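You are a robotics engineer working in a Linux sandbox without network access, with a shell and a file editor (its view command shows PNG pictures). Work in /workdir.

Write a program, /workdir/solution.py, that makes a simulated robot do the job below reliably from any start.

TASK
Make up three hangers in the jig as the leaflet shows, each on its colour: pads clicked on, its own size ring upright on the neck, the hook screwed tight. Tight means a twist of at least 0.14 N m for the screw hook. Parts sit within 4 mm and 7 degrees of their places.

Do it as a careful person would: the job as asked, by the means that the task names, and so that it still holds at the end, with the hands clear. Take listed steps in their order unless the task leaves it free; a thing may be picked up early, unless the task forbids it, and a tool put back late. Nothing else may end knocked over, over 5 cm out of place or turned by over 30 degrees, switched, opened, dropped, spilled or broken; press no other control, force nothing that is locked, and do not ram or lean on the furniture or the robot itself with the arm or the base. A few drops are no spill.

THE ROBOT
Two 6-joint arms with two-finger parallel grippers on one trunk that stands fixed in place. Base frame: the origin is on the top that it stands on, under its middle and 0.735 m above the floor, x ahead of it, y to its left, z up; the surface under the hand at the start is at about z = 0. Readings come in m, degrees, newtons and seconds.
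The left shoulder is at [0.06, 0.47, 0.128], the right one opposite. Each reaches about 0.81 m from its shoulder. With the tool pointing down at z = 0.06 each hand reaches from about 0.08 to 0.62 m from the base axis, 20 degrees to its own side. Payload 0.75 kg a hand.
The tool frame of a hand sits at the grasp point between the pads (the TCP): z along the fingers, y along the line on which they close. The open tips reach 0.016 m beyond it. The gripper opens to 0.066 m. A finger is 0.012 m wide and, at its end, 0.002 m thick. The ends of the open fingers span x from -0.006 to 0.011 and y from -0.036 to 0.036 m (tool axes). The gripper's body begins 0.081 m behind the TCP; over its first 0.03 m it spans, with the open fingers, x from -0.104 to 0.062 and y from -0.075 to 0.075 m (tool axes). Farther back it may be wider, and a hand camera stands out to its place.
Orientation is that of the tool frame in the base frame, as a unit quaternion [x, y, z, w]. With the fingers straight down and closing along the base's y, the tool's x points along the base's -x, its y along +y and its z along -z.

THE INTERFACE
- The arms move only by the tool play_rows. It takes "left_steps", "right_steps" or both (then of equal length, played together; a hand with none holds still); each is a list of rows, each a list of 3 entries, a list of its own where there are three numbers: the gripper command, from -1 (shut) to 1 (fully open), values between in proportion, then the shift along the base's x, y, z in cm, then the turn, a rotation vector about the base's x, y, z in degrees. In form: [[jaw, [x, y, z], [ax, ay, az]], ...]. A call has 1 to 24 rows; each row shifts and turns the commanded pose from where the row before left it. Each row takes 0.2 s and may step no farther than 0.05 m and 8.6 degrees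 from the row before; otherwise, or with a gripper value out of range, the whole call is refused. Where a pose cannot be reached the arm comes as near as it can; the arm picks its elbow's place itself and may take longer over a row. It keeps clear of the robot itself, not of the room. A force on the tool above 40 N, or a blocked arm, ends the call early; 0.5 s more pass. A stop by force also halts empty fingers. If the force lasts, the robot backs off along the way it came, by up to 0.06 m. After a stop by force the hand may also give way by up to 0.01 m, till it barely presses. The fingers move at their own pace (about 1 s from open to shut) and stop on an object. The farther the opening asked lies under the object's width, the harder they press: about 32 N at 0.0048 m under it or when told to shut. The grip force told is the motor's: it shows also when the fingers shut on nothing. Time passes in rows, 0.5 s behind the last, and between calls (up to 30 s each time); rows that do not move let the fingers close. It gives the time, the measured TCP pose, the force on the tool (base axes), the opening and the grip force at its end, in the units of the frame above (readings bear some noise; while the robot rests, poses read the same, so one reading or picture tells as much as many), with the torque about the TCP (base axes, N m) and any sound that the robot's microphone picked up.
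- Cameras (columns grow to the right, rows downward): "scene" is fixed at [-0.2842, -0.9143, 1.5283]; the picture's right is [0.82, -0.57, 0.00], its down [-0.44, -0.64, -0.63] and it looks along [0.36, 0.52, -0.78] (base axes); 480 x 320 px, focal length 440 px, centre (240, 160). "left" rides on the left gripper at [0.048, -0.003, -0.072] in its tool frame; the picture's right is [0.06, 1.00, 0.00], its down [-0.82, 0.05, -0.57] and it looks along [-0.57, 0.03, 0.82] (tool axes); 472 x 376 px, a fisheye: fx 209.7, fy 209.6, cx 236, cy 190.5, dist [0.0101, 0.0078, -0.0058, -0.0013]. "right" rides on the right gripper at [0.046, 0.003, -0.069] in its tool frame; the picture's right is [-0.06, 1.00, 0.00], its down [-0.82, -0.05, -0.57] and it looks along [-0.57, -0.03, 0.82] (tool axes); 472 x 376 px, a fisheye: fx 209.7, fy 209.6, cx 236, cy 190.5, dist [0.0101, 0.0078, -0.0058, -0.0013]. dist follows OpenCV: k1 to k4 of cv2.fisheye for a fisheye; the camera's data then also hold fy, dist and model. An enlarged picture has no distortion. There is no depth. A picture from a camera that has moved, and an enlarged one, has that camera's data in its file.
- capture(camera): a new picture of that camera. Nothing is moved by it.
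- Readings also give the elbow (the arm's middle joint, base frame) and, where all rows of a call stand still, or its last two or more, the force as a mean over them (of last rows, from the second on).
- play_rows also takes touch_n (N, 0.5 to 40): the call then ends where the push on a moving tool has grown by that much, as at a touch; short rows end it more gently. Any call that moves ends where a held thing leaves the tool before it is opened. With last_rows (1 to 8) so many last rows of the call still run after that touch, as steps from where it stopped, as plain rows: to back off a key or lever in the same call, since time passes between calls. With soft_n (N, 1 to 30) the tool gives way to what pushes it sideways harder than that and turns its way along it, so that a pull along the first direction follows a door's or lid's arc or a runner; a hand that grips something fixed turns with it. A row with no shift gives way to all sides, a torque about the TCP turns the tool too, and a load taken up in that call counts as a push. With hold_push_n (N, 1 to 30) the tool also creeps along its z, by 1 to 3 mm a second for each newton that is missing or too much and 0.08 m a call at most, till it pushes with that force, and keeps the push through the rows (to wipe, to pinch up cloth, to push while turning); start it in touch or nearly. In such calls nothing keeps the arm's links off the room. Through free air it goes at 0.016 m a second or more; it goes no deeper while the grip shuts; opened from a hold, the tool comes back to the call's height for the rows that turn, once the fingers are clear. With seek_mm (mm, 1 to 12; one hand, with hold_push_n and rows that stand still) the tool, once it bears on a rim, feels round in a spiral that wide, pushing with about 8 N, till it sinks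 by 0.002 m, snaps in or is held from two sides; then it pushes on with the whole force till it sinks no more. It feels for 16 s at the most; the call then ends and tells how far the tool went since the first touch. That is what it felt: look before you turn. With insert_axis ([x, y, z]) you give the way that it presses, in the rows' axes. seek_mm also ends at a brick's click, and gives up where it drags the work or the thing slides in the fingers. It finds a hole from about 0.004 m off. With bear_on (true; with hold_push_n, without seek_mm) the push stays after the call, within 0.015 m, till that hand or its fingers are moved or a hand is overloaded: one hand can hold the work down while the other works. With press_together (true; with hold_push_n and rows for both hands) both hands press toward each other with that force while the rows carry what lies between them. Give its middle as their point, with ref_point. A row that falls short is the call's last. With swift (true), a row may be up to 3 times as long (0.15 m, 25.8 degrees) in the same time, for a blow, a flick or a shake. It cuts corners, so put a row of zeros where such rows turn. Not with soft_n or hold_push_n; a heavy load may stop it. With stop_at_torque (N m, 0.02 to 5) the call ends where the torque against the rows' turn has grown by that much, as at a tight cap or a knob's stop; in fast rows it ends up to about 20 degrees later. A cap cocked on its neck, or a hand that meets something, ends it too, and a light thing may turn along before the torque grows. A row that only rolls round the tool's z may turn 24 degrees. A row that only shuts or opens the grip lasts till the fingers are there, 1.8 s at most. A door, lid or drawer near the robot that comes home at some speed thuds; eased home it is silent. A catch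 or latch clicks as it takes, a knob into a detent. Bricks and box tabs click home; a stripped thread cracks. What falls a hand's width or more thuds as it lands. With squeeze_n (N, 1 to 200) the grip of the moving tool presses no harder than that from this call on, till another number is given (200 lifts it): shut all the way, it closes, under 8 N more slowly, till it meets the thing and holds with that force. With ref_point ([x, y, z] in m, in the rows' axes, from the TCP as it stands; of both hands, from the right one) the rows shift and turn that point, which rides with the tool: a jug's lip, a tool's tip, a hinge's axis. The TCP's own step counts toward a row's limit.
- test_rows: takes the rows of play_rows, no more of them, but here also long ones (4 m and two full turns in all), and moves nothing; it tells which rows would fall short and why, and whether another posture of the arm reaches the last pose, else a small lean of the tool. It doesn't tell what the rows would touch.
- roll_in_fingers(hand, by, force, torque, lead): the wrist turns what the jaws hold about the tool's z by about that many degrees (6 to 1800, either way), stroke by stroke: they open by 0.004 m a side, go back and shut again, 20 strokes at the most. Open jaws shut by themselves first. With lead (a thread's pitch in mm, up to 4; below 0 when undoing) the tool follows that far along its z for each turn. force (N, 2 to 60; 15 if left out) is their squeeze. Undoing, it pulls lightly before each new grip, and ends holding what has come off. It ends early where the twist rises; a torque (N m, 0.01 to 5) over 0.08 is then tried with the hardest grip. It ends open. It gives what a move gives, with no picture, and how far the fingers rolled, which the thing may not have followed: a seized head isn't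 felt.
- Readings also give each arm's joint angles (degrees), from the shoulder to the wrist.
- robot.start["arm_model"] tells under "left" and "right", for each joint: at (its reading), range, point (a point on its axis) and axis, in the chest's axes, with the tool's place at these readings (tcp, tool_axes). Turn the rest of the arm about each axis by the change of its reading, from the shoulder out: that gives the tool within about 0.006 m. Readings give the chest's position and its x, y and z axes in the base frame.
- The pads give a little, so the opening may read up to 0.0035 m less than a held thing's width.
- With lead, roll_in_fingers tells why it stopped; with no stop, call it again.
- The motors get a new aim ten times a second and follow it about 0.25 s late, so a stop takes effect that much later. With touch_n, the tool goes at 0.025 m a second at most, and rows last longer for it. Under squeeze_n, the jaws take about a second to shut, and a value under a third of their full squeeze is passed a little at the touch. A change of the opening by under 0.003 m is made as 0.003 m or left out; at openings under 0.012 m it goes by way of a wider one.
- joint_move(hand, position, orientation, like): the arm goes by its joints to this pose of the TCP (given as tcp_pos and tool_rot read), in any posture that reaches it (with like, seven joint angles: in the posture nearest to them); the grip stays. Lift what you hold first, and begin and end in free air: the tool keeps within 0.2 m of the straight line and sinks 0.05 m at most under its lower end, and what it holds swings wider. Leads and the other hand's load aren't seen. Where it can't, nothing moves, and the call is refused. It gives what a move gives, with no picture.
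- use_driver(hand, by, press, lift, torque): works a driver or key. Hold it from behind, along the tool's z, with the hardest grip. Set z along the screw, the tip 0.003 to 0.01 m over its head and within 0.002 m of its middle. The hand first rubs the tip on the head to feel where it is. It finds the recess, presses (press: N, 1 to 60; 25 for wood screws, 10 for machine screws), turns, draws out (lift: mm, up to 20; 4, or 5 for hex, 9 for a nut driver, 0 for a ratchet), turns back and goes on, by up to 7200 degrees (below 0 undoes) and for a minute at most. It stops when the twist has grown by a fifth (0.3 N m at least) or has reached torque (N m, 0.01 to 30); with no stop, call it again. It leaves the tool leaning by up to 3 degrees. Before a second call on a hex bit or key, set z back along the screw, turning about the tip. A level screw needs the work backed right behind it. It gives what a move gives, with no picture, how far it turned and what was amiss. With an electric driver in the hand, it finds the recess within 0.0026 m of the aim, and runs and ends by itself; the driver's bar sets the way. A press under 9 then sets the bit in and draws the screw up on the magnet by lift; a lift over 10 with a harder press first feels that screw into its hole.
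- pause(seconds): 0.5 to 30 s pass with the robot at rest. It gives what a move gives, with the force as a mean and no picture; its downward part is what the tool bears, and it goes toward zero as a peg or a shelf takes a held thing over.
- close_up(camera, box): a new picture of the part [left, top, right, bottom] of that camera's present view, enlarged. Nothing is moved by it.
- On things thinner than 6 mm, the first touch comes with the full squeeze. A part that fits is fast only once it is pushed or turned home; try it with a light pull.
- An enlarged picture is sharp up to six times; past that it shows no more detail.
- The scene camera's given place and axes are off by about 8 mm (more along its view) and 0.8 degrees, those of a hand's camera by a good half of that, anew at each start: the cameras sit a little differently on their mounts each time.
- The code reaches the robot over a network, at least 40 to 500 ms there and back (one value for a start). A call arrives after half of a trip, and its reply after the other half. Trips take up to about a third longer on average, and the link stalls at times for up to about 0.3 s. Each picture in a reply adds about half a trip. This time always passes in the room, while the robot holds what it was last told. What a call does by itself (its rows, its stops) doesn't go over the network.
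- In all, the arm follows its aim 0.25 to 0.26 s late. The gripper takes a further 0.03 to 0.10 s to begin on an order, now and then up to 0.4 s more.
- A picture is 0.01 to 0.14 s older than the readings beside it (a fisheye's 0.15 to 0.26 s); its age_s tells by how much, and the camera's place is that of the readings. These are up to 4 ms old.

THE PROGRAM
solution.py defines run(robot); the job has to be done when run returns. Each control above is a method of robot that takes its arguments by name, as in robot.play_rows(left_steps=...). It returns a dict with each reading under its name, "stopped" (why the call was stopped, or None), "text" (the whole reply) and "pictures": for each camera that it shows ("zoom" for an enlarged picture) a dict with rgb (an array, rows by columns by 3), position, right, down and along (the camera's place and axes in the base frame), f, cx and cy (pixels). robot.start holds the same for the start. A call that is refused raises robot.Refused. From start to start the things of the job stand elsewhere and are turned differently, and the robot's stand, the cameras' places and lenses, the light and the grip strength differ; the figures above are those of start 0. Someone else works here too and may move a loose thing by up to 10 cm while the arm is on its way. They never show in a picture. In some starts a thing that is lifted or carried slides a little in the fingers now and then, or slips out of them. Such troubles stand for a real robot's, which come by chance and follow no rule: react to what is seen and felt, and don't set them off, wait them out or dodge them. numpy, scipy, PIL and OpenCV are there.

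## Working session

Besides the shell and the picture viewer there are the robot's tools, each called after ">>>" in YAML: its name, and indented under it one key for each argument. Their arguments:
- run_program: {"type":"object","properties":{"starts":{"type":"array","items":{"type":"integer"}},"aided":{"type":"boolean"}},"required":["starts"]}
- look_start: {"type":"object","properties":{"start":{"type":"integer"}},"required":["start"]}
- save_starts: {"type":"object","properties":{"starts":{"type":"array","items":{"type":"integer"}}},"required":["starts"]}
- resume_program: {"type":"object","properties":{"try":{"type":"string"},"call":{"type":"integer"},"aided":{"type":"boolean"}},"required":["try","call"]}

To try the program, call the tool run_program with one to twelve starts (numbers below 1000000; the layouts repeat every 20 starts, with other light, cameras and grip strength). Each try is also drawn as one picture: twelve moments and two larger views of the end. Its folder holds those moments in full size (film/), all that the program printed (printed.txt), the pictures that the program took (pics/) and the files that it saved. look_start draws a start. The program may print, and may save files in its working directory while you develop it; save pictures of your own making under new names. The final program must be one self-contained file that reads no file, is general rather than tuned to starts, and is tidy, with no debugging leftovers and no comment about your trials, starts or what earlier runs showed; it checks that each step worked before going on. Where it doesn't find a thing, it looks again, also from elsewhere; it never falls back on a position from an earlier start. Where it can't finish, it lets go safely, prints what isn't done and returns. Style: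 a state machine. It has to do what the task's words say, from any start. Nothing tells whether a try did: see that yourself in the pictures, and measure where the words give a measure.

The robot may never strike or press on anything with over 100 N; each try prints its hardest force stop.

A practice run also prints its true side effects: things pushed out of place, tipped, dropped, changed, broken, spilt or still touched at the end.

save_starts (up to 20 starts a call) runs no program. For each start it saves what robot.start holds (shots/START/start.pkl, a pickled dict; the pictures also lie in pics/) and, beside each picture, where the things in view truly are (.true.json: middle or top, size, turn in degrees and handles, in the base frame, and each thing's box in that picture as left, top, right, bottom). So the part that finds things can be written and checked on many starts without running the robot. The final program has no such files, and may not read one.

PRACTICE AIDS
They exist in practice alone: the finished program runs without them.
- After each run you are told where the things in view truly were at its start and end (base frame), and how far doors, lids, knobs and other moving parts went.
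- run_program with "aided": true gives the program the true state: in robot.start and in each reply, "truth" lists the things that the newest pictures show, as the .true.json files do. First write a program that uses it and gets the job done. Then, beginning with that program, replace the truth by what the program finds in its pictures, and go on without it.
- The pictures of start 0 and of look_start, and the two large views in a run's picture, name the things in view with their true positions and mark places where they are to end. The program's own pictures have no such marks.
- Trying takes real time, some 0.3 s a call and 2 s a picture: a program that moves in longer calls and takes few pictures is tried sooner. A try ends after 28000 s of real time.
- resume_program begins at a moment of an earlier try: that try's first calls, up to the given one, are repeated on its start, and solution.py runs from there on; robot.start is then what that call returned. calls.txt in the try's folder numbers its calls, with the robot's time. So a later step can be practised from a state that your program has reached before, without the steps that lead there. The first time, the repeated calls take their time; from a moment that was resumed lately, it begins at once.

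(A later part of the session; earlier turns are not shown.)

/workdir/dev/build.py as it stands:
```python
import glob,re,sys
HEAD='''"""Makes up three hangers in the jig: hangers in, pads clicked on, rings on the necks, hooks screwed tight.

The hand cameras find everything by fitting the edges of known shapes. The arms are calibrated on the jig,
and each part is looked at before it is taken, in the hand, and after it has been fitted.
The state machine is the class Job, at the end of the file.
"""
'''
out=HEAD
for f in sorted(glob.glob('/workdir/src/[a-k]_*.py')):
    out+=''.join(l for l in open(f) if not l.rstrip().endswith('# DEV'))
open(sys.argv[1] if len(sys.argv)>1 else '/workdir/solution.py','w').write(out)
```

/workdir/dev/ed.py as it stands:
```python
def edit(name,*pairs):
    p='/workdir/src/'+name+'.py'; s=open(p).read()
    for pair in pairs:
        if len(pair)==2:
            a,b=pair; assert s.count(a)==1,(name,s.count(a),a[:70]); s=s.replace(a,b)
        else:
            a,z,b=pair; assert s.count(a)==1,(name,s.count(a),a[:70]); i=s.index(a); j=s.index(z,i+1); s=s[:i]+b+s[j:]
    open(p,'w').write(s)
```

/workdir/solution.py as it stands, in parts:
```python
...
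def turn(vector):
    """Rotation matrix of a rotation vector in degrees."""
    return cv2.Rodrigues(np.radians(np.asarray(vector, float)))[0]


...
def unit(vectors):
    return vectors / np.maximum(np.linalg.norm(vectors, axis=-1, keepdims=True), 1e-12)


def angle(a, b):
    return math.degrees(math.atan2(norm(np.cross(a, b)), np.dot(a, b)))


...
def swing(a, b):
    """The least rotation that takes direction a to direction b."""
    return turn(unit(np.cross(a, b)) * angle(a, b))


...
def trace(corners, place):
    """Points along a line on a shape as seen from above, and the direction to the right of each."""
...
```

```bash
cd /workdir; sed -n 1,430p solution.py
```

```text
"""Makes up three hangers in the jig: hangers in, pads clicked on, rings on the necks, hooks screwed tight.

The hand cameras find everything by fitting the edges of known shapes. The arms are calibrated on the jig,
and each part is looked at before it is taken, in the hand, and after it has been fitted.
The state machine is the class Job, at the end of the file.
"""
import contextlib
import itertools
import math

import cv2
import numpy as np
from scipy.sparse.csgraph import dijkstra
from scipy.spatial import ConvexHull, cKDTree
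from scipy.spatial.transform import Rotation

MM = 0.001
X, Y, Z = np.eye(3)


# ---------------------------------------------------------------------------------------------
# Rigid poses (4 x 4 matrices; metres and degrees)
# ---------------------------------------------------------------------------------------------

def turn(vector):
    """Rotation matrix of a rotation vector in degrees."""
    return cv2.Rodrigues(np.radians(np.asarray(vector, float)))[0]


def turn_of(matrix):
    return Rotation.from_matrix(matrix[:3, :3]).as_rotvec(degrees=True)


def pose(place=(0, 0, 0), rotation=None):
    result = np.eye(4)
    result[:3, 3] = place
    if rotation is not None:
        result[:3, :3] = rotation
    return result


def spin(vector):
    return pose(rotation=turn(vector))


def inv(frame):
    return pose(-frame[:3, :3].T @ frame[:3, 3], frame[:3, :3].T)


def tidy(frame):
    """Clears a pose of rounding errors."""
    return pose(frame[:3, 3], Rotation.from_matrix(frame[:3, :3]).as_matrix())


def nudge(change):
    """The pose of a shift (m) and a rotation vector (radians)."""
    return pose(change[:3], turn(np.degrees(change[3:])))


def put(frame, points):
    return np.asarray(points, float) @ frame[:3, :3].T + frame[:3, 3]


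def norm(vector):
    return float(np.linalg.norm(vector))


def unit(vectors):
    return vectors / np.maximum(np.linalg.norm(vectors, axis=-1, keepdims=True), 1e-12)


def angle(a, b):
    return math.degrees(math.atan2(norm(np.cross(a, b)), np.dot(a, b)))


def heading(vector):
    return math.degrees(math.atan2(vector[1], vector[0]))


def wrap(degrees, period=360):
    return (degrees + period / 2) % period - period / 2


def swing(a, b):
    """The least rotation that takes direction a to direction b."""
    return turn(unit(np.cross(a, b)) * angle(a, b))


def gap(a, b):
    """Distance and angle between two poses."""
    return norm(a[:3, 3] - b[:3, 3]), norm(turn_of(inv(a) @ b))


def blend(a, b, share):
    return pose(a[:3, 3] + share * (b[:3, 3] - a[:3, 3]),
                a[:3, :3] @ turn(share * turn_of(inv(a) @ b)))


def about(point, rotation):
    """The motion that turns things about a point."""
    return pose(point - rotation @ point, rotation)


def lifted(poses, height):
    return pose(Z * height) @ poses


def backed(tools, distance):
    return tools @ pose(-Z * distance)


# ---------------------------------------------------------------------------------------------
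# Shapes: edges to be matched in pictures, and convex lumps that hide things or are in the way
# ---------------------------------------------------------------------------------------------

ANY, PALE, DARK, WOOD, RED, YELLOW, BLUE, METAL = range(8)


class Lump:
    def __init__(self, points):
        hull = ConvexHull(points)
        self.points = points[hull.vertices]
        self.planes = np.unique(hull.equations.round(7), axis=0)
        self.centre = (self.points.min(0) + self.points.max(0)) / 2
        self.radius = np.linalg.norm(self.points - self.centre, axis=1).max()

    def blocks(self, points, eye, grow):
        """Which of the points it hides from the eye."""
        ways = points - eye
        share = np.clip(ways @ (self.centre - eye) / (ways * ways).sum(1), 0, 1)
        miss = np.linalg.norm(eye + share[:, None] * ways - self.centre, axis=1)
        near = np.flatnonzero(miss < self.radius + 2 * abs(grow))
        hidden = np.zeros(len(points), bool)
        if len(near):
            rate = ways[near] @ self.planes[:, :3].T
            rate[np.abs(rate) < 1e-12] = 1e-12
            cross = (grow - self.planes[:, 3] - self.planes[:, :3] @ eye) / rate
            enter = np.where(rate < 0, cross, 0).max(1)
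            hidden[near] = enter < np.where(rate > 0, cross, 1).min(1).clip(max=1)
        return hidden

    def distance(self, points):
        """A lower bound of the points' distance from it, below zero inside."""
        return (points @ self.planes[:, :3].T + self.planes[:, 3]).max(1)


class Shape:
    """Sizes are given in mm and kept in m."""

    def __init__(self, spacing):
        self.spacing = spacing
        self.lumps = []
        self.samples = np.zeros((0, 15))

    def lump(self, points):
        self.lumps.append(Lump(np.reshape(points, (-1, 3)) * MM))

    def edges(self, starts, ends, faces_a, faces_b, colour, creased, spacing=None):
        """Samples edges that lie between faces of the given normals."""
        lengths = np.linalg.norm(ends - starts, axis=1)
        counts = np.ceil(lengths / (spacing or self.spacing) - 0.0123).astype(int)
        index = np.repeat(np.arange(len(counts)), counts)
        share = (np.arange(len(index)) - (counts.cumsum() - counts)[index] + 0.5) / counts[index]
        points = starts[index] + share[:, None] * (ends - starts)[index]
        self.samples = np.vstack([self.samples, np.column_stack([
            points * MM, unit(ends - starts)[index], faces_a[index], faces_b[index],
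            np.full(len(index), colour), np.broadcast_to(creased, len(counts))[index],
            (lengths[index] / counts[index]) * MM])])

    def mark(self, corners, colour, spacing=None):
        """The border of a flat patch that faces up, of that colour to the left of the way round."""
        starts = np.asarray(corners, float)
        ends = np.roll(starts, -1, 0)
        up = np.tile(Z, (len(starts), 1))
        self.edges(starts, ends, up, unit(np.cross(ends - starts, up)), colour, 2, spacing)

    def loft(self, loops, colour, crease=40, solid=True, spacing=None):
        """A closed surface through loops that have the same number of points."""
        loops = np.asarray(loops, float)
        closed = np.allclose(loops[0], loops[-1])
        ahead = np.roll(loops, -1, 1)
        faces = np.cross(ahead[1:] - loops[:-1], loops[1:] - ahead[:-1])
        caps = np.cross(loops, ahead).sum(1)
        volume = (faces * loops[:-1]).sum() + caps[-1] @ loops[-1, 0] - caps[0] @ loops[0, 0]
        faces, caps = unit(faces) * np.sign(volume), unit(caps) * np.sign(volume)
        flat = np.ones((1, loops.shape[1], 1))
        below = np.concatenate([faces[-1:] if closed else -caps[0] * flat, faces])
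        above = np.concatenate([faces, faces[:1] if closed else caps[-1] * flat])
        last = len(loops) - closed
        for group in ((loops[:last], ahead[:last], below[:last], above[:last]),
                      (loops[:-1], loops[1:], faces, np.roll(faces, 1, 1))):
            starts, ends, a, b = (part.reshape(-1, 3) for part in group)
            bend = (a * b).sum(1)
            keep = bend < 1 - 1e-6
            self.edges(starts[keep], ends[keep], a[keep], b[keep], colour,
                       bend[keep] < math.cos(math.radians(crease)), spacing)
        if solid:
            self.lump(loops)

    def box(self, low, high, colour, **options):
        self.loft([[(low[0], low[1], z), (high[0], low[1], z), (high[0], high[1], z),
                    (low[0], high[1], z)] for z in (low[2], high[2])], colour, **options)

    def lathe(self, profile, colour, centre=(0, 0, 0), sides=32, **options):
        """A body of revolution about z, from (radius, height) pairs."""
        self.loft([circle(radius, height, sides) + centre for radius, height in profile],
                  colour, **options)

    def blocks(self, points, eye, grow):
        hidden = np.zeros(len(points), bool)
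        for lump in self.lumps:
            hidden |= lump.blocks(points, eye, grow)
        return hidden


def circle(radius, height, sides):
    steps = np.arange(sides) * 2 * math.pi / sides
    return np.column_stack([radius * np.cos(steps), radius * np.sin(steps), np.full(sides, height)])


# ---------------------------------------------------------------------------------------------
# Pictures, and the fitting of shapes to their edges
# ---------------------------------------------------------------------------------------------

class View:
    """A picture. Its frame has x to the right, y down and z along the line of sight."""

    def __init__(self, picture):
        self.rgb = np.asarray(picture["rgb"])
        self.frame = pose(picture["position"], Rotation.from_matrix(np.column_stack(
            [picture["right"], picture["down"], picture["along"]])).as_matrix())
        self.focal = np.array([picture["f"], picture.get("fy", picture["f"])])
        self.middle = np.array([picture["cx"], picture["cy"]]) - 0.5
        self.dist = np.asarray(picture["dist"]) if picture.get("model") == "fisheye" else None
        self.height, self.width = self.rgb.shape[:2]
        self.screens = []

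    def bend(self, theta):
        return theta * (1 + sum(k * theta ** (2 * n + 2) for n, k in enumerate(self.dist)))

    def project(self, local):
        """Pixels of points that are given in the camera's frame."""
        if self.dist is None:
            scale = 1 / np.maximum(local[..., 2], 1e-4)
        else:
            radius = np.maximum(np.hypot(local[..., 0], local[..., 1]), 1e-9)
            scale = self.bend(np.minimum(np.arctan2(radius, local[..., 2]), 1.4)) / radius
        return local[..., :2] * scale[..., None] * self.focal + self.middle

    def pixels(self, points):
        return self.project(put(inv(self.frame), points))

    def rays(self, pixels):
        """Directions in the base frame."""
        flat = (np.asarray(pixels, float) - self.middle) / self.focal
        depth = np.ones(flat.shape[:-1])
        if self.dist is not None:
            radius = np.maximum(np.linalg.norm(flat, axis=-1), 1e-9)
            theta = radius.copy()
            for _ in range(4):
                theta = np.minimum(theta + radius - self.bend(theta), 1.45)
            depth = radius / np.tan(theta)
        return unit(np.concatenate([flat, depth[..., None]], -1)) @ self.frame[:3, :3].T

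    def on_level(self, pixels, height):
        rays = self.rays(pixels)
        eye = self.frame[:3, 3]
        return eye + rays * ((height - eye[2]) / np.minimum(rays[..., 2:], -0.05))

    def shows(self, pixels, border=3):
        inside = ((pixels > border) & (pixels < [self.width - 1 - border, self.height - 1 - border]))
        inside = inside.all(-1)
        if self.dist is not None:
            offset = pixels - self.middle
            inside &= (np.linalg.norm(offset, axis=-1) < 226 - border) & (offset[..., 1] < 135)
        return inside

    def screened(self, points):
        """Which points (base frame) lie behind what rides with the camera."""
        hidden = np.zeros(len(points), bool)
        for shape, place, grow in self.screens:
            back = inv(self.frame @ place)
            hidden |= shape.blocks(put(back, points), put(back, self.frame[:3, 3]), grow)
        return hidden

    def colours(self, pixels):
        pixels = pixels.astype(np.float32)
        return cv2.remap(self.rgb.astype(np.float32), pixels[..., 0], pixels[..., 1],
                         cv2.INTER_LINEAR, borderMode=cv2.BORDER_REPLICATE)


def tint(rgb, colour):
    """A measure that is higher on a thing of that colour than round it."""
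    r, g, b = rgb[..., 0], rgb[..., 1], rgb[..., 2]
    total = r + g + b + 30
    if colour == PALE:
        return 0.3 * np.log(b + 10) - 0.5 * np.abs(r - b) / total
    if colour == DARK:
        return -0.35 * np.log(total)
    if colour == WOOD:
        return (r - b) / total + 0.15 * np.log(total)
    if colour == YELLOW:
        return 1.5 * (g - b) / total + 0.05 * np.log(total)
    return (r - g) / total if colour == RED else (b - r) / total


class Outline:
    """The edges of a placed shape that a view should show."""

    def __init__(self, view, shape, place, others=(), pitch=5.0, only=None):
        self.view = view
        samples = shape.samples if only is None else shape.samples[only(shape.samples[:, :3])]
        eye = put(inv(place), view.frame[:3, 3])
        sight = unit(eye - samples[:, :3])
        face_a, face_b = (samples[:, 6:9] * sight).sum(1), (samples[:, 9:12] * sight).sum(1)
        creased = samples[:, 13]
        rim = ((face_a > 0) != (face_b > 0)) & (creased < 2)
        keep = rim | ((creased == 1) & (np.minimum(face_a, face_b) > 0.08))
        keep |= (creased == 2) & (face_a > 0.15)
        samples, rim = samples[keep], rim[keep] | (creased[keep] == 2)
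        points = put(place, samples[:, :3])
        pixels = view.pixels(points)
        along = view.pixels(points + samples[:, 3:6] @ place[:3, :3].T * 1e-5) - pixels
        length = np.linalg.norm(along, axis=1) * 1e5 * samples[:, 14]
        keep = np.flatnonzero(view.shows(pixels) & ((points - view.frame[:3, 3]) @ view.frame[:3, 2] > 0.01))
        keep = keep[np.diff(np.floor(np.cumsum(np.minimum(length[keep] / pitch, 1)) + 0.5), prepend=0) > 0]
        keep = keep[~view.screened(points[keep])]
        for other, where in ((shape, place), *others):
            back = inv(where)
            keep = keep[~other.blocks(put(back, points[keep]), put(back, view.frame[:3, 3]), -0.25 * MM)]
        samples = samples[keep]
        self.local, self.pixels, self.along = samples[:, :3], pixels[keep], unit(along[keep])
        outward = (samples[:, 6:9] * (samples[:, 13:14] < 2) + samples[:, 9:12]) @ place[:3, :3].T
        across = self.along[:, ::-1] * [1, -1]
        sense = ((view.pixels(points[keep] + outward * 1e-5) - self.pixels) * across).sum(1)
        self.across = across * np.where(sense < 0, -1, 1)[:, None]
        self.colour = np.where(rim[keep], samples[:, 12], ANY)
        scale = view.focal[0] * MM / norm(eye)
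        self.calm = int(np.clip(2.2 * scale + 2, 4, 14)) if METAL in self.colour else 0

    def find(self, reach):
        """Notes the three best edges across each sample: their offsets and strengths."""
        stride = max(1.0, reach / 14)
        count = math.ceil(reach / stride) + 4
        steps = np.arange(-count, count + 1 + self.calm) * stride
        self.offsets = self.strengths = np.zeros((0, 3))
        if not len(self.pixels):
            return
        line = self.pixels[:, None] + steps[:, None] * self.across[:, None]
        taps = np.array([-1.5, 0, 1.5]) * stride
        rgb = self.view.colours(np.concatenate([line + t * self.along[:, None] for t in taps]))
        rgb = rgb.reshape(3, len(line), -1, 3).mean(0)
        inner, outer = (rgb[:, :-4] + rgb[:, 1:-3]) / 2, (rgb[:, 3:-1] + rgb[:, 4:]) / 2
        step = 0.35 * np.linalg.norm(np.log((inner + 10) / (outer + 10)), axis=2) / math.sqrt(3)
        for colour in np.unique(self.colour[self.colour != ANY]):
            rows = self.colour == colour
            if colour != METAL:
                signed = tint(inner[rows], colour) - tint(outer[rows], colour)
                step[rows] = np.maximum(signed, 0.6 * step[rows]) if colour == PALE else signed
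        middle = step[:, 1:-1]
        peaks = np.where((middle >= step[:, :-2]) & (middle > step[:, 2:]), middle, 0)
        if self.calm:
            # Polished metal has strong edges within it; its rim is the one with none farther out.
            beyond = np.max([np.roll(middle, -k, 1) for k in range(3, self.calm + 1)], 0)
            rims = 0.015 + 0.1 * (peaks / (peaks + 0.03) - beyond / (beyond + 0.03) - 0.1)
            peaks = np.where((self.colour == METAL)[:, None], rims, peaks)
            peaks[:, -self.calm:] = 0
        peaks *= self.view.shows(line[:, 3:-3], 1)
        best = np.argsort(-peaks, 1)[:, :3]
        rows = np.arange(len(line))[:, None]
        window = rgb[rows[..., None], best[..., None] + np.arange(7)]
        first, last = window[:, :, :2].mean(2), window[:, :, -2:].mean(2)
        change = (first - last)[:, :, None]
        share = ((window - last[:, :, None]) * change).sum(3) / ((change * change).sum(3) + 1e-6)
        shift = np.clip(share[:, :, 1:-1].clip(-0.1, 1.1).sum(2) - 2.5, -1.5, 1.5)
        self.offsets = steps[best + 3] + shift * stride
        self.strengths = np.clip((peaks[rows, best] - 0.015) / 0.07, 0, 1)


class Fit:
    """Moves a pivot, and the shapes that ride on it, till their edges lie on those in the views.

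    spread holds the doubt of the first guess, along (m) and about (degrees) the pivot's axes.
    reaches are the widths of the search in pixels, one for each round. parts lists the shapes
    with their poses on the pivot, or gives that list for a view.
    """

    def __init__(self, views, parts, pivot, spread, reaches, others=(), only=None, pitch=5.0):
        sigma = np.concatenate([spread[:3], np.radians(spread[3:])])
        self.pivot = pivot = tidy(pivot)
        for reach in reaches:
            self.outlines = []
            for view in views:
                riders = parts(view) if callable(parts) else parts
                placed = [(shape, self.pivot @ place) for shape, place in riders]
                for n, (shape, place) in enumerate(placed):
                    rest = [*placed[:n], *placed[n + 1:], *others]
                    outline = Outline(view, shape, place, rest, pitch, only)
                    outline.find(reach)
                    outline.riding = put(riders[n][1], outline.local)
                    self.outlines.append(outline)
            self.count = sum(len(outline.pixels) for outline in self.outlines)
            self.share, self.doubt = 0.0, np.diag(sigma ** 2)
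            self.misses = np.full(self.count, np.inf)
            if self.count < 8:
                break
            self.settle(pivot, sigma, reach)
        self.motion = self.pivot @ inv(pivot)
        self.error = math.sqrt(np.trace(self.doubt[:3, :3]))

    def shifts(self, pivot):
        return np.concatenate([((o.view.pixels(put(pivot, o.riding)) - o.pixels) * o.across).sum(1)
                               for o in self.outlines])

    def settle(self, start, sigma, reach):
        offsets = np.concatenate([outline.offsets for outline in self.outlines])
        strengths = np.concatenate([outline.strengths for outline in self.outlines])
        origin = self.pivot
        slope = np.column_stack([self.shifts(origin @ nudge(step)) for step in np.eye(6) * 1e-5]) * 1e5
        moved = inv(start) @ origin
        before = np.concatenate([moved[:3, 3], np.radians(turn_of(moved))])
        change = np.zeros(6)
        for width in np.geomspace(max(reach / 2, 1), max(reach / 10, 0.6), 10):
            miss = offsets - (slope @ change)[:, None]
            weight = strengths * np.exp(-0.5 * (miss / width) ** 2)
            weight /= weight.sum(1, keepdims=True) + 0.1
            scale = 1 / (4 * width ** 2)
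            normal = scale * (slope.T * weight.sum(1)) @ slope + np.diag(sigma ** -2.0)
            pull = scale * slope.T @ (weight * miss).sum(1) - (before + change) / sigma ** 2
            change += np.linalg.solve(normal, pull)
```

```bash
cd /workdir/dev; grep -n "\.error\b\|swing(" *.py ../src/*.py | head; cat > /tmp/e.py <<'E'
from ed import edit
edit('a_geometry',('''def swing(a, b):
    """The least rotation that takes direction a to direction b."""
    return turn(unit(np.cross(a, b)) * angle(a, b))


''',''))
edit('b_vision',('''        self.error = math.sqrt(np.trace(self.doubt[:3, :3]))
''',''))
E
python3 - < /tmp/e.py; cd /workdir; python3 dev/build.py; sed -n 425,900p solution.py
```

```text
../src/a_geometry.py:78:def swing(a, b):
../src/b_vision.py:192:        self.error = math.sqrt(np.trace(self.doubt[:3, :3]))
        self.pivot = origin @ nudge(change)
        self.doubt = np.linalg.inv(normal)
        self.misses = np.where(strengths > 0.25, np.abs(miss), np.inf).min(1)
        self.share = float(np.mean(self.misses < max(1.5, reach / 5)))

BOARD = np.array([165.1, 420.5])
BOARD_TOP = 11.0
SOCKETS = [(115.4, -351.3), (115.4, -283.3), (115.4, -215.2)]
SOCKET_TOP = 24.7
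RACK = [215.3, 277.6, 339.9]
PLATE_TOP = 31.0
PITCH = 80.0
PATCHES = {YELLOW: -1, RED: 0, BLUE: 1}


def make_bench():
    """The jig on its board, with the hook sockets and the hanger rack; the jig's middle is the origin."""
    bench = Shape(4)
    bench.box((-109.5, -154.5, BOARD_TOP), (109.5, 154.5, PLATE_TOP), WOOD)
    rail = [(0, PLATE_TOP), (8.4, PLATE_TOP), (8.4, 43), (2.5, 43), (0, 39.1)]
    stop = [(0, PLATE_TOP), (11, PLATE_TOP), (11, 43), (2.5, 43), (0, 39.1)]
    for colour, k in PATCHES.items():
        x = k * PITCH
        bench.mark([(x + dx, y, PLATE_TOP) for dx, y in ((-20, -45), (20, -45), (20, 45), (-20, 45))], colour, 2)
        bench.lathe([(9.3, BOARD_TOP), (9.3, SOCKET_TOP)], WOOD, (*SOCKETS[k + 1], 0), 24)
        for end in (-1, 1):
            bench.loft([[(x + dx, end * (140.9 + dy), z) for dy, z in stop] for dx in (-14.85, 14.85)],
                       ANY, 30, spacing=2)
            for side in (-1, 1):
                bench.loft([[(x + side * (6.45 + dx), end * y, z) for dx, z in rail] for y in (105, 140.9)],
                           ANY, 30, spacing=2)
                y = RACK[k + 1]
                bench.box((end * 105.5, y + side * 6.6, BOARD_TOP), (end * 135, y + side * 12.5, 22), WOOD)
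    a, b = BOARD - 5
    bench.mark([(-a, -b, BOARD_TOP), (-a, b, BOARD_TOP), (a, b, BOARD_TOP), (a, -b, BOARD_TOP)], WOOD)
    bench.lump([(x * BOARD[0], y * BOARD[1], z) for x in (-1, 1) for y in (-1, 1) for z in (0, BOARD_TOP - 0.3)])
    return bench


def make_surroundings():
    """The leaflet on its stand, the tub and the two walls, all a little larger than they are."""
    things = Shape(9)
    things.lump([(x, y, z) for y in (-290, 270) for x, z in ((188, 0), (335, 290), (420, 290), (420, 0))])
    for low, high in (((-170, -760, 0), (240, -545, 85)), ((-500, 640, 0), (500, 760, 900)),
                      ((400, -760, 0), (500, 760, 900))):
        things.lump(list(itertools.product(*zip(low, high))))
    return things


def make_stand():
    """The robot's own fixed parts, in its base frame."""
    stand = Shape(9)
    for x, y, radius, top in ((0, 0, 62, 900), (60, 470, 115, 50), (60, -470, 115, 50), (60, 470, 85, 200),
                              (60, -470, 85, 200)):
        stand.lump([circle(radius, z, 12) + (x, y, 0) for z in (0, top)])
    return stand


def make_finger(side):
    finger = Shape(0.7)
    tip = [(-1.5, -0.07, 16), (8.53, -0.07, 16), (8.53, 1.52, 16), (-1.5, 1.52, 16)]
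    root = [(-18.1, 4.59, -30), (17.39, 4.59, -30), (17.39, 22.59, -30), (-18.1, 17.6, -30)]
    finger.loft(np.array([tip, root]) * [1, side, 1], DARK, crease=179)
    finger.lump(np.array(root + [(x, y, -58) for x in (-29, 23) for y in (7, 28)]) * [1, side, 1])
    finger.lump([(x, side * y, z) for x, z in ((-29, -50), (20, -42), (29, -45), (33, -56), (22, -81),
                                              (-24, -81)) for y in (6, 30)])
    return finger


BENCH, SURROUNDINGS, STAND = make_bench(), make_surroundings(), make_stand()
FINGERS = {side: make_finger(side) for side in (-1, 1)}


def fingers_at(opening):
    return [(FINGERS[side], pose((0, side * opening / 2, 0))) for side in (-1, 1)]


# ---------------------------------------------------------------------------------------------
# The parts. Each has z up as it sits in the finished hanger, and x along the hanger.
# ---------------------------------------------------------------------------------------------

NECK_TOP, COLLAR_TOP, PEG_AT, PEG_TOP, ARM_TOP = 88.2, 72.3, 114.0, 33.0, 26.0
CHANNEL_TOP, PAD_TOP, PAD_END = 9.0, 21.0, 22.76
RING_RADIUS, RING_TOP = 13.5, 14.6
STUB, LOOP_AT, LOOP_RADIUS, WIRE = 12.0, 50.0, 21.0, 2.1


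def make_hanger(colour):
    hanger = Shape(1.5)
    sections = [(13, 44.2, 72, 5.87), (22, 42.5, 70.2, 5.87), (31, 38, 65.5, 5.87), (42, 29.8, 57, 5.87),
                (55, 18.2, 44.6, 5.87), (66, 9.1, 35.6, 5.87), (74, 4.3, 30.3, 5.87), (82, 1.4, 27.1, 5.87),
                (90, 0, ARM_TOP, 5.87), (136, 0, ARM_TOP, 5.87), (140, 2.8, 21.7, 4.74)]
    bevel = 0.84
    half = np.array([[(x, side * y, z) for side in (1, -1) for y, z in (
        (wide - bevel, low), (wide, low + bevel), (wide, high - bevel), (wide - bevel, high))[::side]]
        for x, low, high, wide in sections])
    loops = np.concatenate([half[::-1] * [-1, 1, 1], half])
    hanger.loft(loops, colour, 60, solid=False)
    for pair in zip(loops, loops[1:]):
        hanger.lump(pair)
    hanger.lathe([(11.04, 68.2), (11.04, COLLAR_TOP)], ANY, spacing=0.7)
    hanger.lathe([(7.46, COLLAR_TOP - 1), (7.46, NECK_TOP)], ANY, spacing=0.7)
    hanger.mark(circle(3.38, NECK_TOP, 16), DARK, 0.7)
    for end in (-1, 1):
        hanger.lathe([(3, ARM_TOP - 1), (3, PEG_TOP - 1.5), (2, PEG_TOP)], ANY, (end * PEG_AT, 0, 0), 16, spacing=0.7)
    return hanger


def pad_plan():
    way = circle(1, 0, 40) @ turn(Z * 4.5)
    return way * (np.abs(way) ** 3.5).sum(1, keepdims=True) ** (-1 / 3.5) * (22.9, 17, 0)


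def make_pad():
    pad = Shape(2.5)
    plan = pad_plan()
    profile = (0.97, 0), (1, 11.1), (0.8, 17.9), (0.5, 19.9), (0.1, PAD_TOP)
    loops = np.array([plan * scale + Z * z for scale, z in profile])
    pad.loft(loops, PALE, 70, solid=False)
    pad.samples = pad.samples[(np.abs(pad.samples[:, 1]) > 6.7 * MM) | (pad.samples[:, 2] > CHANNEL_TOP * MM)]
    for side in (-1, 1):
        channel = (-6.5, 0), (-6.5, CHANNEL_TOP), (6.5, CHANNEL_TOP), (6.5, 0)
        mouth = np.array([(side * PAD_END, y, z) for y, z in channel])
        pad.edges(mouth[:-1], mouth[1:], np.tile(side * X, (3, 1)), np.array([Y, -Z, -Y]), PALE, 1, 0.8)
        lip = np.array([(-PAD_END, side * 6.5, 0), (PAD_END, side * 6.5, 0)])
        pad.edges(lip[:1], lip[1:], -Z[None], -side * Y[None], PALE, 1, 1.5)
        foot = np.vstack([plan[side * plan[:, 1] > 6.5], lip])
        pad.lump([foot * 0.97, foot + Z * 11])
    hole = circle(3.3, CHANNEL_TOP - 0.3, 16)
    ahead = np.roll(hole, -1, 0)
    pad.edges(hole, ahead, np.tile(-Z, (16, 1)), unit((hole + ahead) * (X + Y)), DARK, 2, 0.6)
    loops[0, :, 2] = CHANNEL_TOP
    pad.lump(loops)
    return pad


def make_ring(colour):
    ring = Shape(1)
    profile = [(8.1, 0), (RING_RADIUS, 0), (RING_RADIUS, RING_TOP), (8.1, RING_TOP)]
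    ring.lathe(profile + profile[:1], colour, solid=False)
    ring.samples[np.hypot(*ring.samples[:, :2].T) < 10 * MM, 12] = ANY
    loops = np.array([circle(radius, z, 16) for radius, z in profile])
    for k in range(16):
        ring.lump(loops[:, [k - 1, k]])
    return ring


def wire_path():
    """The middle line of the hook, from the flange to the open end."""
    steps = np.radians(np.linspace(-39, 206, 13))
    loop = LOOP_RADIUS * np.column_stack([np.cos(steps), 0 * steps, np.sin(steps)]) + Z * LOOP_AT
    return np.vstack([Z * 4, Z * 22, loop])


def make_hook():
    hook = Shape(1.3)
    path = wire_path()
    legs = unit(np.diff(path, axis=0))
    along = unit(np.vstack([legs[:1], legs[1:] + legs[:-1], legs[-1:]]))
    across = np.cross(Y, along) / np.append(1, (along[1:] * legs).sum(1))[:, None]
    rim = circle(WIRE, 0, 12)
    loops = path[:, None] + rim[:, :1] * across[:, None] + rim[:, 1:2] * Y
    hook.loft(loops, METAL, 179, solid=False)
    for pair in zip(loops, loops[1:]):
        hook.lump(pair)
    hook.lathe([(10, 0), (10, 3), (3, 5)], METAL, spacing=0.7)
    hook.lathe([(2, -STUB), (3, 1.5 - STUB), (3, 0.5)], METAL, sides=16, crease=179, spacing=0.7)
    return hook


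HANGERS = {colour: make_hanger(colour) for colour in PATCHES}
RINGS = {colour: make_ring(colour) for colour in PATCHES}
PAD, HOOK = make_pad(), make_hook()


# ---------------------------------------------------------------------------------------------
# Kinematics. The world frame is the jig's: its origin lies on the table under the jig's middle.
# ---------------------------------------------------------------------------------------------

SHOULDERS = {"left": np.array([0.06, 0.47, 0.128]), "right": np.array([0.06, -0.47, 0.128])}
UPPER_ARM, FOREARM, WRIST = np.array([0.05955, 0, 0.3]), 0.3, 0.1997
JOINT_LOW = np.array([-120, -70, 27, -140, 12, -169])
JOINT_HIGH = np.array([120, 66, 150, 140, 121, 169])
DOWNWARD = np.diag([-1.0, 1.0, -1.0])


def hinge(axis, degrees):
    """Rotation matrices about the y (1) or z (2) axis."""
    radians = np.radians(degrees)
    a, b = (axis + 1) % 3, (axis + 2) % 3
    result = np.zeros(np.shape(radians) + (3, 3))
    result[..., axis, axis] = 1
    result[..., a, a] = result[..., b, b] = np.cos(radians)
    result[..., b, a] = np.sin(radians)
    result[..., a, b] = -np.sin(radians)
    return result


def links(joints):
    """The elbow, the wrist and the tool's pose, from the shoulder."""
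    q = np.moveaxis(joints, -1, 0)
    waist = hinge(2, q[0])
    forearm = waist @ hinge(1, q[1] + q[2])
    elbow = waist @ hinge(1, q[1]) @ UPPER_ARM
    wrist = elbow + FOREARM * forearm[..., 2]
    tool = np.zeros(q.shape[1:] + (4, 4))
    tool[..., :3, :3] = forearm @ hinge(2, q[3]) @ hinge(1, q[4]) @ hinge(2, q[5])
    tool[..., :3, 3] = wrist + WRIST * tool[..., :3, 2]
    tool[..., 3, 3] = 1
    return elbow, wrist, tool


def solve(tool):
    """Joint angles for tool poses that are given from the shoulder; out of reach the elbow is straight."""
    wrist = tool[..., :3, 3] - WRIST * tool[..., :3, 2]
    upper, crook = norm(UPPER_ARM), math.atan2(UPPER_ARM[0], UPPER_ARM[2])
    bend = np.arccos(np.clip(((wrist ** 2).sum(-1) - upper ** 2 - FOREARM ** 2) / (2 * upper * FOREARM), -1, 1))
    waist = np.degrees(np.arctan2(wrist[..., 1], wrist[..., 0]))
    lift = np.degrees(np.arctan2(np.hypot(wrist[..., 0], wrist[..., 1]), wrist[..., 2]) - crook
                      - np.arctan2(FOREARM * np.sin(bend), upper + FOREARM * np.cos(bend)))
    elbow = np.degrees(bend + crook)
    rest = np.swapaxes(hinge(2, waist) @ hinge(1, lift + elbow), -1, -2) @ tool[..., :3, :3]
    return np.stack([waist, lift, elbow, np.degrees(np.arctan2(rest[..., 1, 2], rest[..., 0, 2])),
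                     np.degrees(np.arccos(np.clip(rest[..., 2, 2], -1, 1))),
                     np.degrees(np.arctan2(rest[..., 2, 1], -rest[..., 2, 0]))], -1)


def leeway(joints):
    """How many degrees the joints keep from the ends of their working range."""
    return np.minimum(joints - JOINT_LOW, JOINT_HIGH - joints).min(-1)


def pointing(yaw=0.0, lean=0.0):
    """The tool pointing down, then leant towards where its camera looks, which is along yaw."""
    return turn(Z * yaw) @ turn(Y * -lean) @ DOWNWARD


def differences(a, b):
    """Poses b as small shifts and turns (radians) in the axes of poses a."""
    back = np.swapaxes(a[..., :3, :3], -1, -2)
    shift = (back @ (b[..., :3, 3] - a[..., :3, 3])[..., None])[..., 0]
    return np.concatenate([shift, Rotation.from_matrix(back @ b[..., :3, :3]).as_rotvec()], -1)


class Kinematics:
    """Where the tool truly is at given joint readings, as learnt from pictures of the bench.

    The unknowns are the shoulder's pose, the zero of each joint and a small offset of the tool.
    """

    PRIOR = np.concatenate([[0.04, 0.04, 0.005], np.radians([0.6, 0.6, 5, 0.8, 0.8, 0.8, 3.5, 1.5, 4]),
                            [0.0015] * 3, np.radians([0.4] * 3)])
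    SCATTER = np.concatenate([[0.4 * MM] * 3, np.radians([0.1] * 3)])

    def __init__(self, shoulder, values=np.zeros(18), doubt=np.diag(PRIOR ** 2)):
        self.origin, self.values, self.doubt = shoulder, values, doubt
        self.first_values, self.first_weight = values, np.linalg.inv(doubt)
        self.sightings = []

    def loosened(self):
        """The same knowledge of the arm, for a bench that may have been pushed aside."""
        slip = np.concatenate([[0.01, 0.01, 0, 0, 0, math.radians(1)], np.zeros(12)])
        return Kinematics(self.origin, self.values, self.doubt + np.diag(slip ** 2))

    @property
    def shoulder(self):
        return self.origin @ nudge(self.values[:6])

    def tool(self, joints, values=None):
        values = self.values if values is None else values
        return self.origin @ nudge(values[:6]) @ links(joints + np.degrees(values[6:12]))[2] @ nudge(values[12:])

    def joints(self, tools):
        return solve(inv(self.shoulder) @ tools @ inv(nudge(self.values[12:]))) - np.degrees(self.values[6:12])

    def slopes(self, joints):
        now = self.tool(joints)
        return np.stack([differences(now, self.tool(joints, self.values + step))
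                         for step in np.eye(18) * 1e-6], -1) * 1e6

    def spread(self, joints):
        """The doubt of the tool's pose, along (m) and about (degrees) its own axes."""
        slopes = self.slopes(joints)
        sigma = np.sqrt(np.diag(slopes @ self.doubt @ slopes.T) + self.SCATTER ** 2)
        return np.concatenate([sigma[:3], np.degrees(sigma[3:])])

    def learn(self, joints, tool, doubt):
        self.sightings.append((joints, tool, np.linalg.inv(doubt + np.diag(self.SCATTER ** 2))))
        joints, tools, weights = map(np.array, zip(*self.sightings))
        for attempt in range(4 if len(joints) < 12 else 2):
            misses, slopes = differences(self.tool(joints), tools), self.slopes(joints)
            surprise = np.einsum("ni,nij,nj->n", misses, weights, misses)
            trust = 1 / (1 + surprise / 20) if attempt or len(joints) >= 12 else np.ones(len(joints))
            weighted = np.swapaxes(slopes, 1, 2) @ (weights * trust[:, None, None])
            self.doubt = np.linalg.inv((weighted @ slopes).sum(0) + self.first_weight)
            self.values = self.values + self.doubt @ (
                (weighted @ misses[..., None]).sum(0)[:, 0] - self.first_weight @ (self.values - self.first_values))


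# ---------------------------------------------------------------------------------------------
# Keeping clear of things
# ---------------------------------------------------------------------------------------------

def crate(low, high, spacing):
    """Points all over a box, in m, from sizes in mm."""
    axes = [np.linspace(a, b, math.ceil((b - a) / spacing) + 1) for a, b in zip(low, high)]
    points = np.stack(np.meshgrid(*axes), -1).reshape(-1, 3)
    return points[(np.isclose(points, low) | np.isclose(points, high)).any(1)] * MM


def finger_points():
    """Points on the finger that lies towards +y, from its inner face at the tip."""
    sections = np.array([(16, -1.5, 8.5, 0, 1.6), (-30, -18, 17.5, 4.6, 22), (-55, -29, 34, 6, 30),
                         (-81, -24, 22, 6, 30)])
    rows = []
    for z in (16, 12, 8, 3, -2, -8, -14, -21, -29, -37, -46, -55, -66):
        low, high, inner, outer = (np.interp(-z, -sections[:, 0], sections[:, n]) for n in range(1, 5))
        rows += [(x, y, z) for x in np.linspace(low, high, math.ceil((high - low) / 9) + 1)
                 for y in np.linspace(inner, outer, math.ceil((outer - inner) / 9) + 1)]
    return np.array(rows) * MM


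FINGER_POINTS = finger_points()
BODY_POINTS = np.vstack([crate((-23, -75, -108), (23, 75, -81), 16), crate((-34, -30, -135), (34, 30, -85), 20),
                         crate((-104, -23, -135), (-50, 23, -84), 18), crate((42, -10, -88), (62, 10, -66), 22)])


class Room:
    """The height of everything that stands on the table."""

    CELL = 2 * MM
    CORNER = np.array([-0.5, -0.76])
    SIZE = (500, 760)

    def __init__(self, items, ground=None):
        self.heights = np.zeros(self.SIZE, np.float32) if ground is None else ground.heights.copy()
        self.widened = {}
        for shape, place in items:
            for lump in shape.lumps:
                self.stamp(lump, place)

    def cells(self, points):
        cells = np.rint((points[..., :2] - self.CORNER) / self.CELL).astype(int)
        return cells[..., 0].clip(0, self.SIZE[0] - 1), cells[..., 1].clip(0, self.SIZE[1] - 1)

    def stamp(self, lump, place):
        window = tuple(slice(max(c.min() - 1, 0), c.max() + 2) for c in self.cells(put(place, lump.points)))
        x, y = (self.CORNER[n] + np.arange(self.SIZE[n])[window[n]] * self.CELL for n in (0, 1))
        normals = lump.planes[:, :3] @ place[:3, :3].T
        room = normals @ place[:3, 3] - lump.planes[:, 3] + np.hypot(normals[:, 0], normals[:, 1]) * self.CELL / 2
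        rise = np.where(np.abs(normals[:, 2]) < 1e-6, 1e-6, normals[:, 2])
        levels = (room - x[:, None, None] * normals[:, 0] - y[:, None] * normals[:, 1]) / rise
        top = np.minimum(levels[..., rise > 0].min(-1), put(place, lump.points)[:, 2].max())
        solid = top >= levels[..., rise < 0].max(-1)
        self.heights[window] = np.maximum(self.heights[window], np.where(solid, top, 0))

    def level(self, points, radius=0.0):
        """The greatest height within a radius of each point."""
        cells = round(radius / self.CELL)
        if cells not in self.widened:
            form = cv2.MORPH_ELLIPSE if 1 < cells < 8 else cv2.MORPH_RECT
            self.widened[cells] = cv2.dilate(self.heights, cv2.getStructuringElement(form, (2 * cells + 1,) * 2))
        return self.widened[cells][self.cells(points)]

    def trimmed(self):
        """The same room with all its edges set back a little."""
        room = Room([])
        room.heights = cv2.erode(self.heights, np.ones((5, 5)))
        return room

    def headroom(self, tools, points, radius):
        """How far points that ride on each pose stay above things."""
        spots = points @ np.swapaxes(tools[..., :3, :3], -1, -2) + tools[..., None, :3, 3]
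        return (spots[..., 2] - self.level(spots, radius)).min(-1)

    def admits(self, tools, opening, margin, under=None):
        """Whether the hand is clear at each pose: by margin to the sides, by under below the fingers."""
        finger = FINGER_POINTS + Y * opening / 2
        under = margin if under is None else under
        return ((self.headroom(tools, np.vstack([finger, finger * [1, -1, 1]]), margin) > under)
                & (self.headroom(tools, BODY_POINTS, margin + 7 * MM) > margin + 2 * MM))


# ---------------------------------------------------------------------------------------------
# One arm: moving, gripping and looking
# ---------------------------------------------------------------------------------------------

WIDE = 0.066
JOINT = np.eye(6)
CHANCE = np.random.default_rng(0)


def sag(joints):
    """By how many degrees the joints would hang under their aims if they had no friction."""
    return np.array([0, 2.35 * norm(links(joints)[1][:2]), 0.45, 0, 0.1, 0])


def stiction(joints):
    """How many degrees an aim has to lead before its joint follows."""
    return np.array([0.08, 1.65 * norm(links(joints)[1][:2]), 0.42, 0.12, 0.25, 0.18])


class Trouble(Exception):
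    """A step did not go as planned."""


class Link:
    """Passes calls on to the robot, and keeps its newest readings and what it has heard."""

    def __init__(self, robot):
        self.robot = robot
        self.readings = robot.start
        self.sounds = []

    def call(self, control, **arguments):
        try:
            reply = getattr(self.robot, control)(**arguments)
        except self.robot.Refused as refusal:
            raise Trouble(f"{control} was refused: {refusal}") from None
        if "time" in reply:
            self.readings = reply
            self.sounds += [line for line in reply["text"].splitlines() if line.startswith("heard")]
        return reply

    def heard(self, sound):
        return any(sound in line for line in self.sounds)


class Arm:
    def __init__(self, link, side):
        self.link, self.side = link, side
        self.signs = np.array([-1, 1, 1, -1, 1, -1]) if side == "left" else np.ones(6)
        self.kinematics = Kinematics(pose(SHOULDERS[side]))
        self.lens = View(link.readings["pictures"][side])
        self.mount = inv(self.read_pose()) @ self.lens.frame
        self.aim = self.neutral
        self.opening = WIDE
        self.view = None
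        self.target = self.joints
        self.mishaps = np.zeros((0, 6))

    def reading(self, name):
        return self.link.readings[f"{self.side}_{name}"]

    def read_pose(self):
        return pose(self.reading("tcp_pos"), Rotation.from_quat(self.reading("tool_rot")).as_matrix())

    @property
    def joints(self):
        """The joint readings, made finer by the reading of the tool's pose."""
        joints = np.delete(self.reading("joint angles"), 2) * self.signs
        tool = links(joints)[2]
        weights = np.array([1e4] * 3 + [1e3] * 3)
        slopes = 100 * differences(tool, links(joints + np.eye(6) / 100)[2]) * weights
        miss = differences(tool, pose(-SHOULDERS[self.side]) @ self.read_pose()) * weights
        return joints + np.linalg.solve(slopes @ slopes.T + np.eye(6) * 1100, slopes @ miss)

    @property
    def neutral(self):
        """The aim under which no joint tends to move."""
        joints = self.joints
        return joints - sag(joints)

    @property
    def tool(self):
        return self.kinematics.tool(self.joints)

    @property
    def width(self):
        return self.reading("grip_width")

    def note_mishap(self):
        self.mishaps = np.vstack([self.mishaps, self.target])

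    def wariness(self, joints):
        """A cost that grows with the number of mishaps in postures like these."""
```

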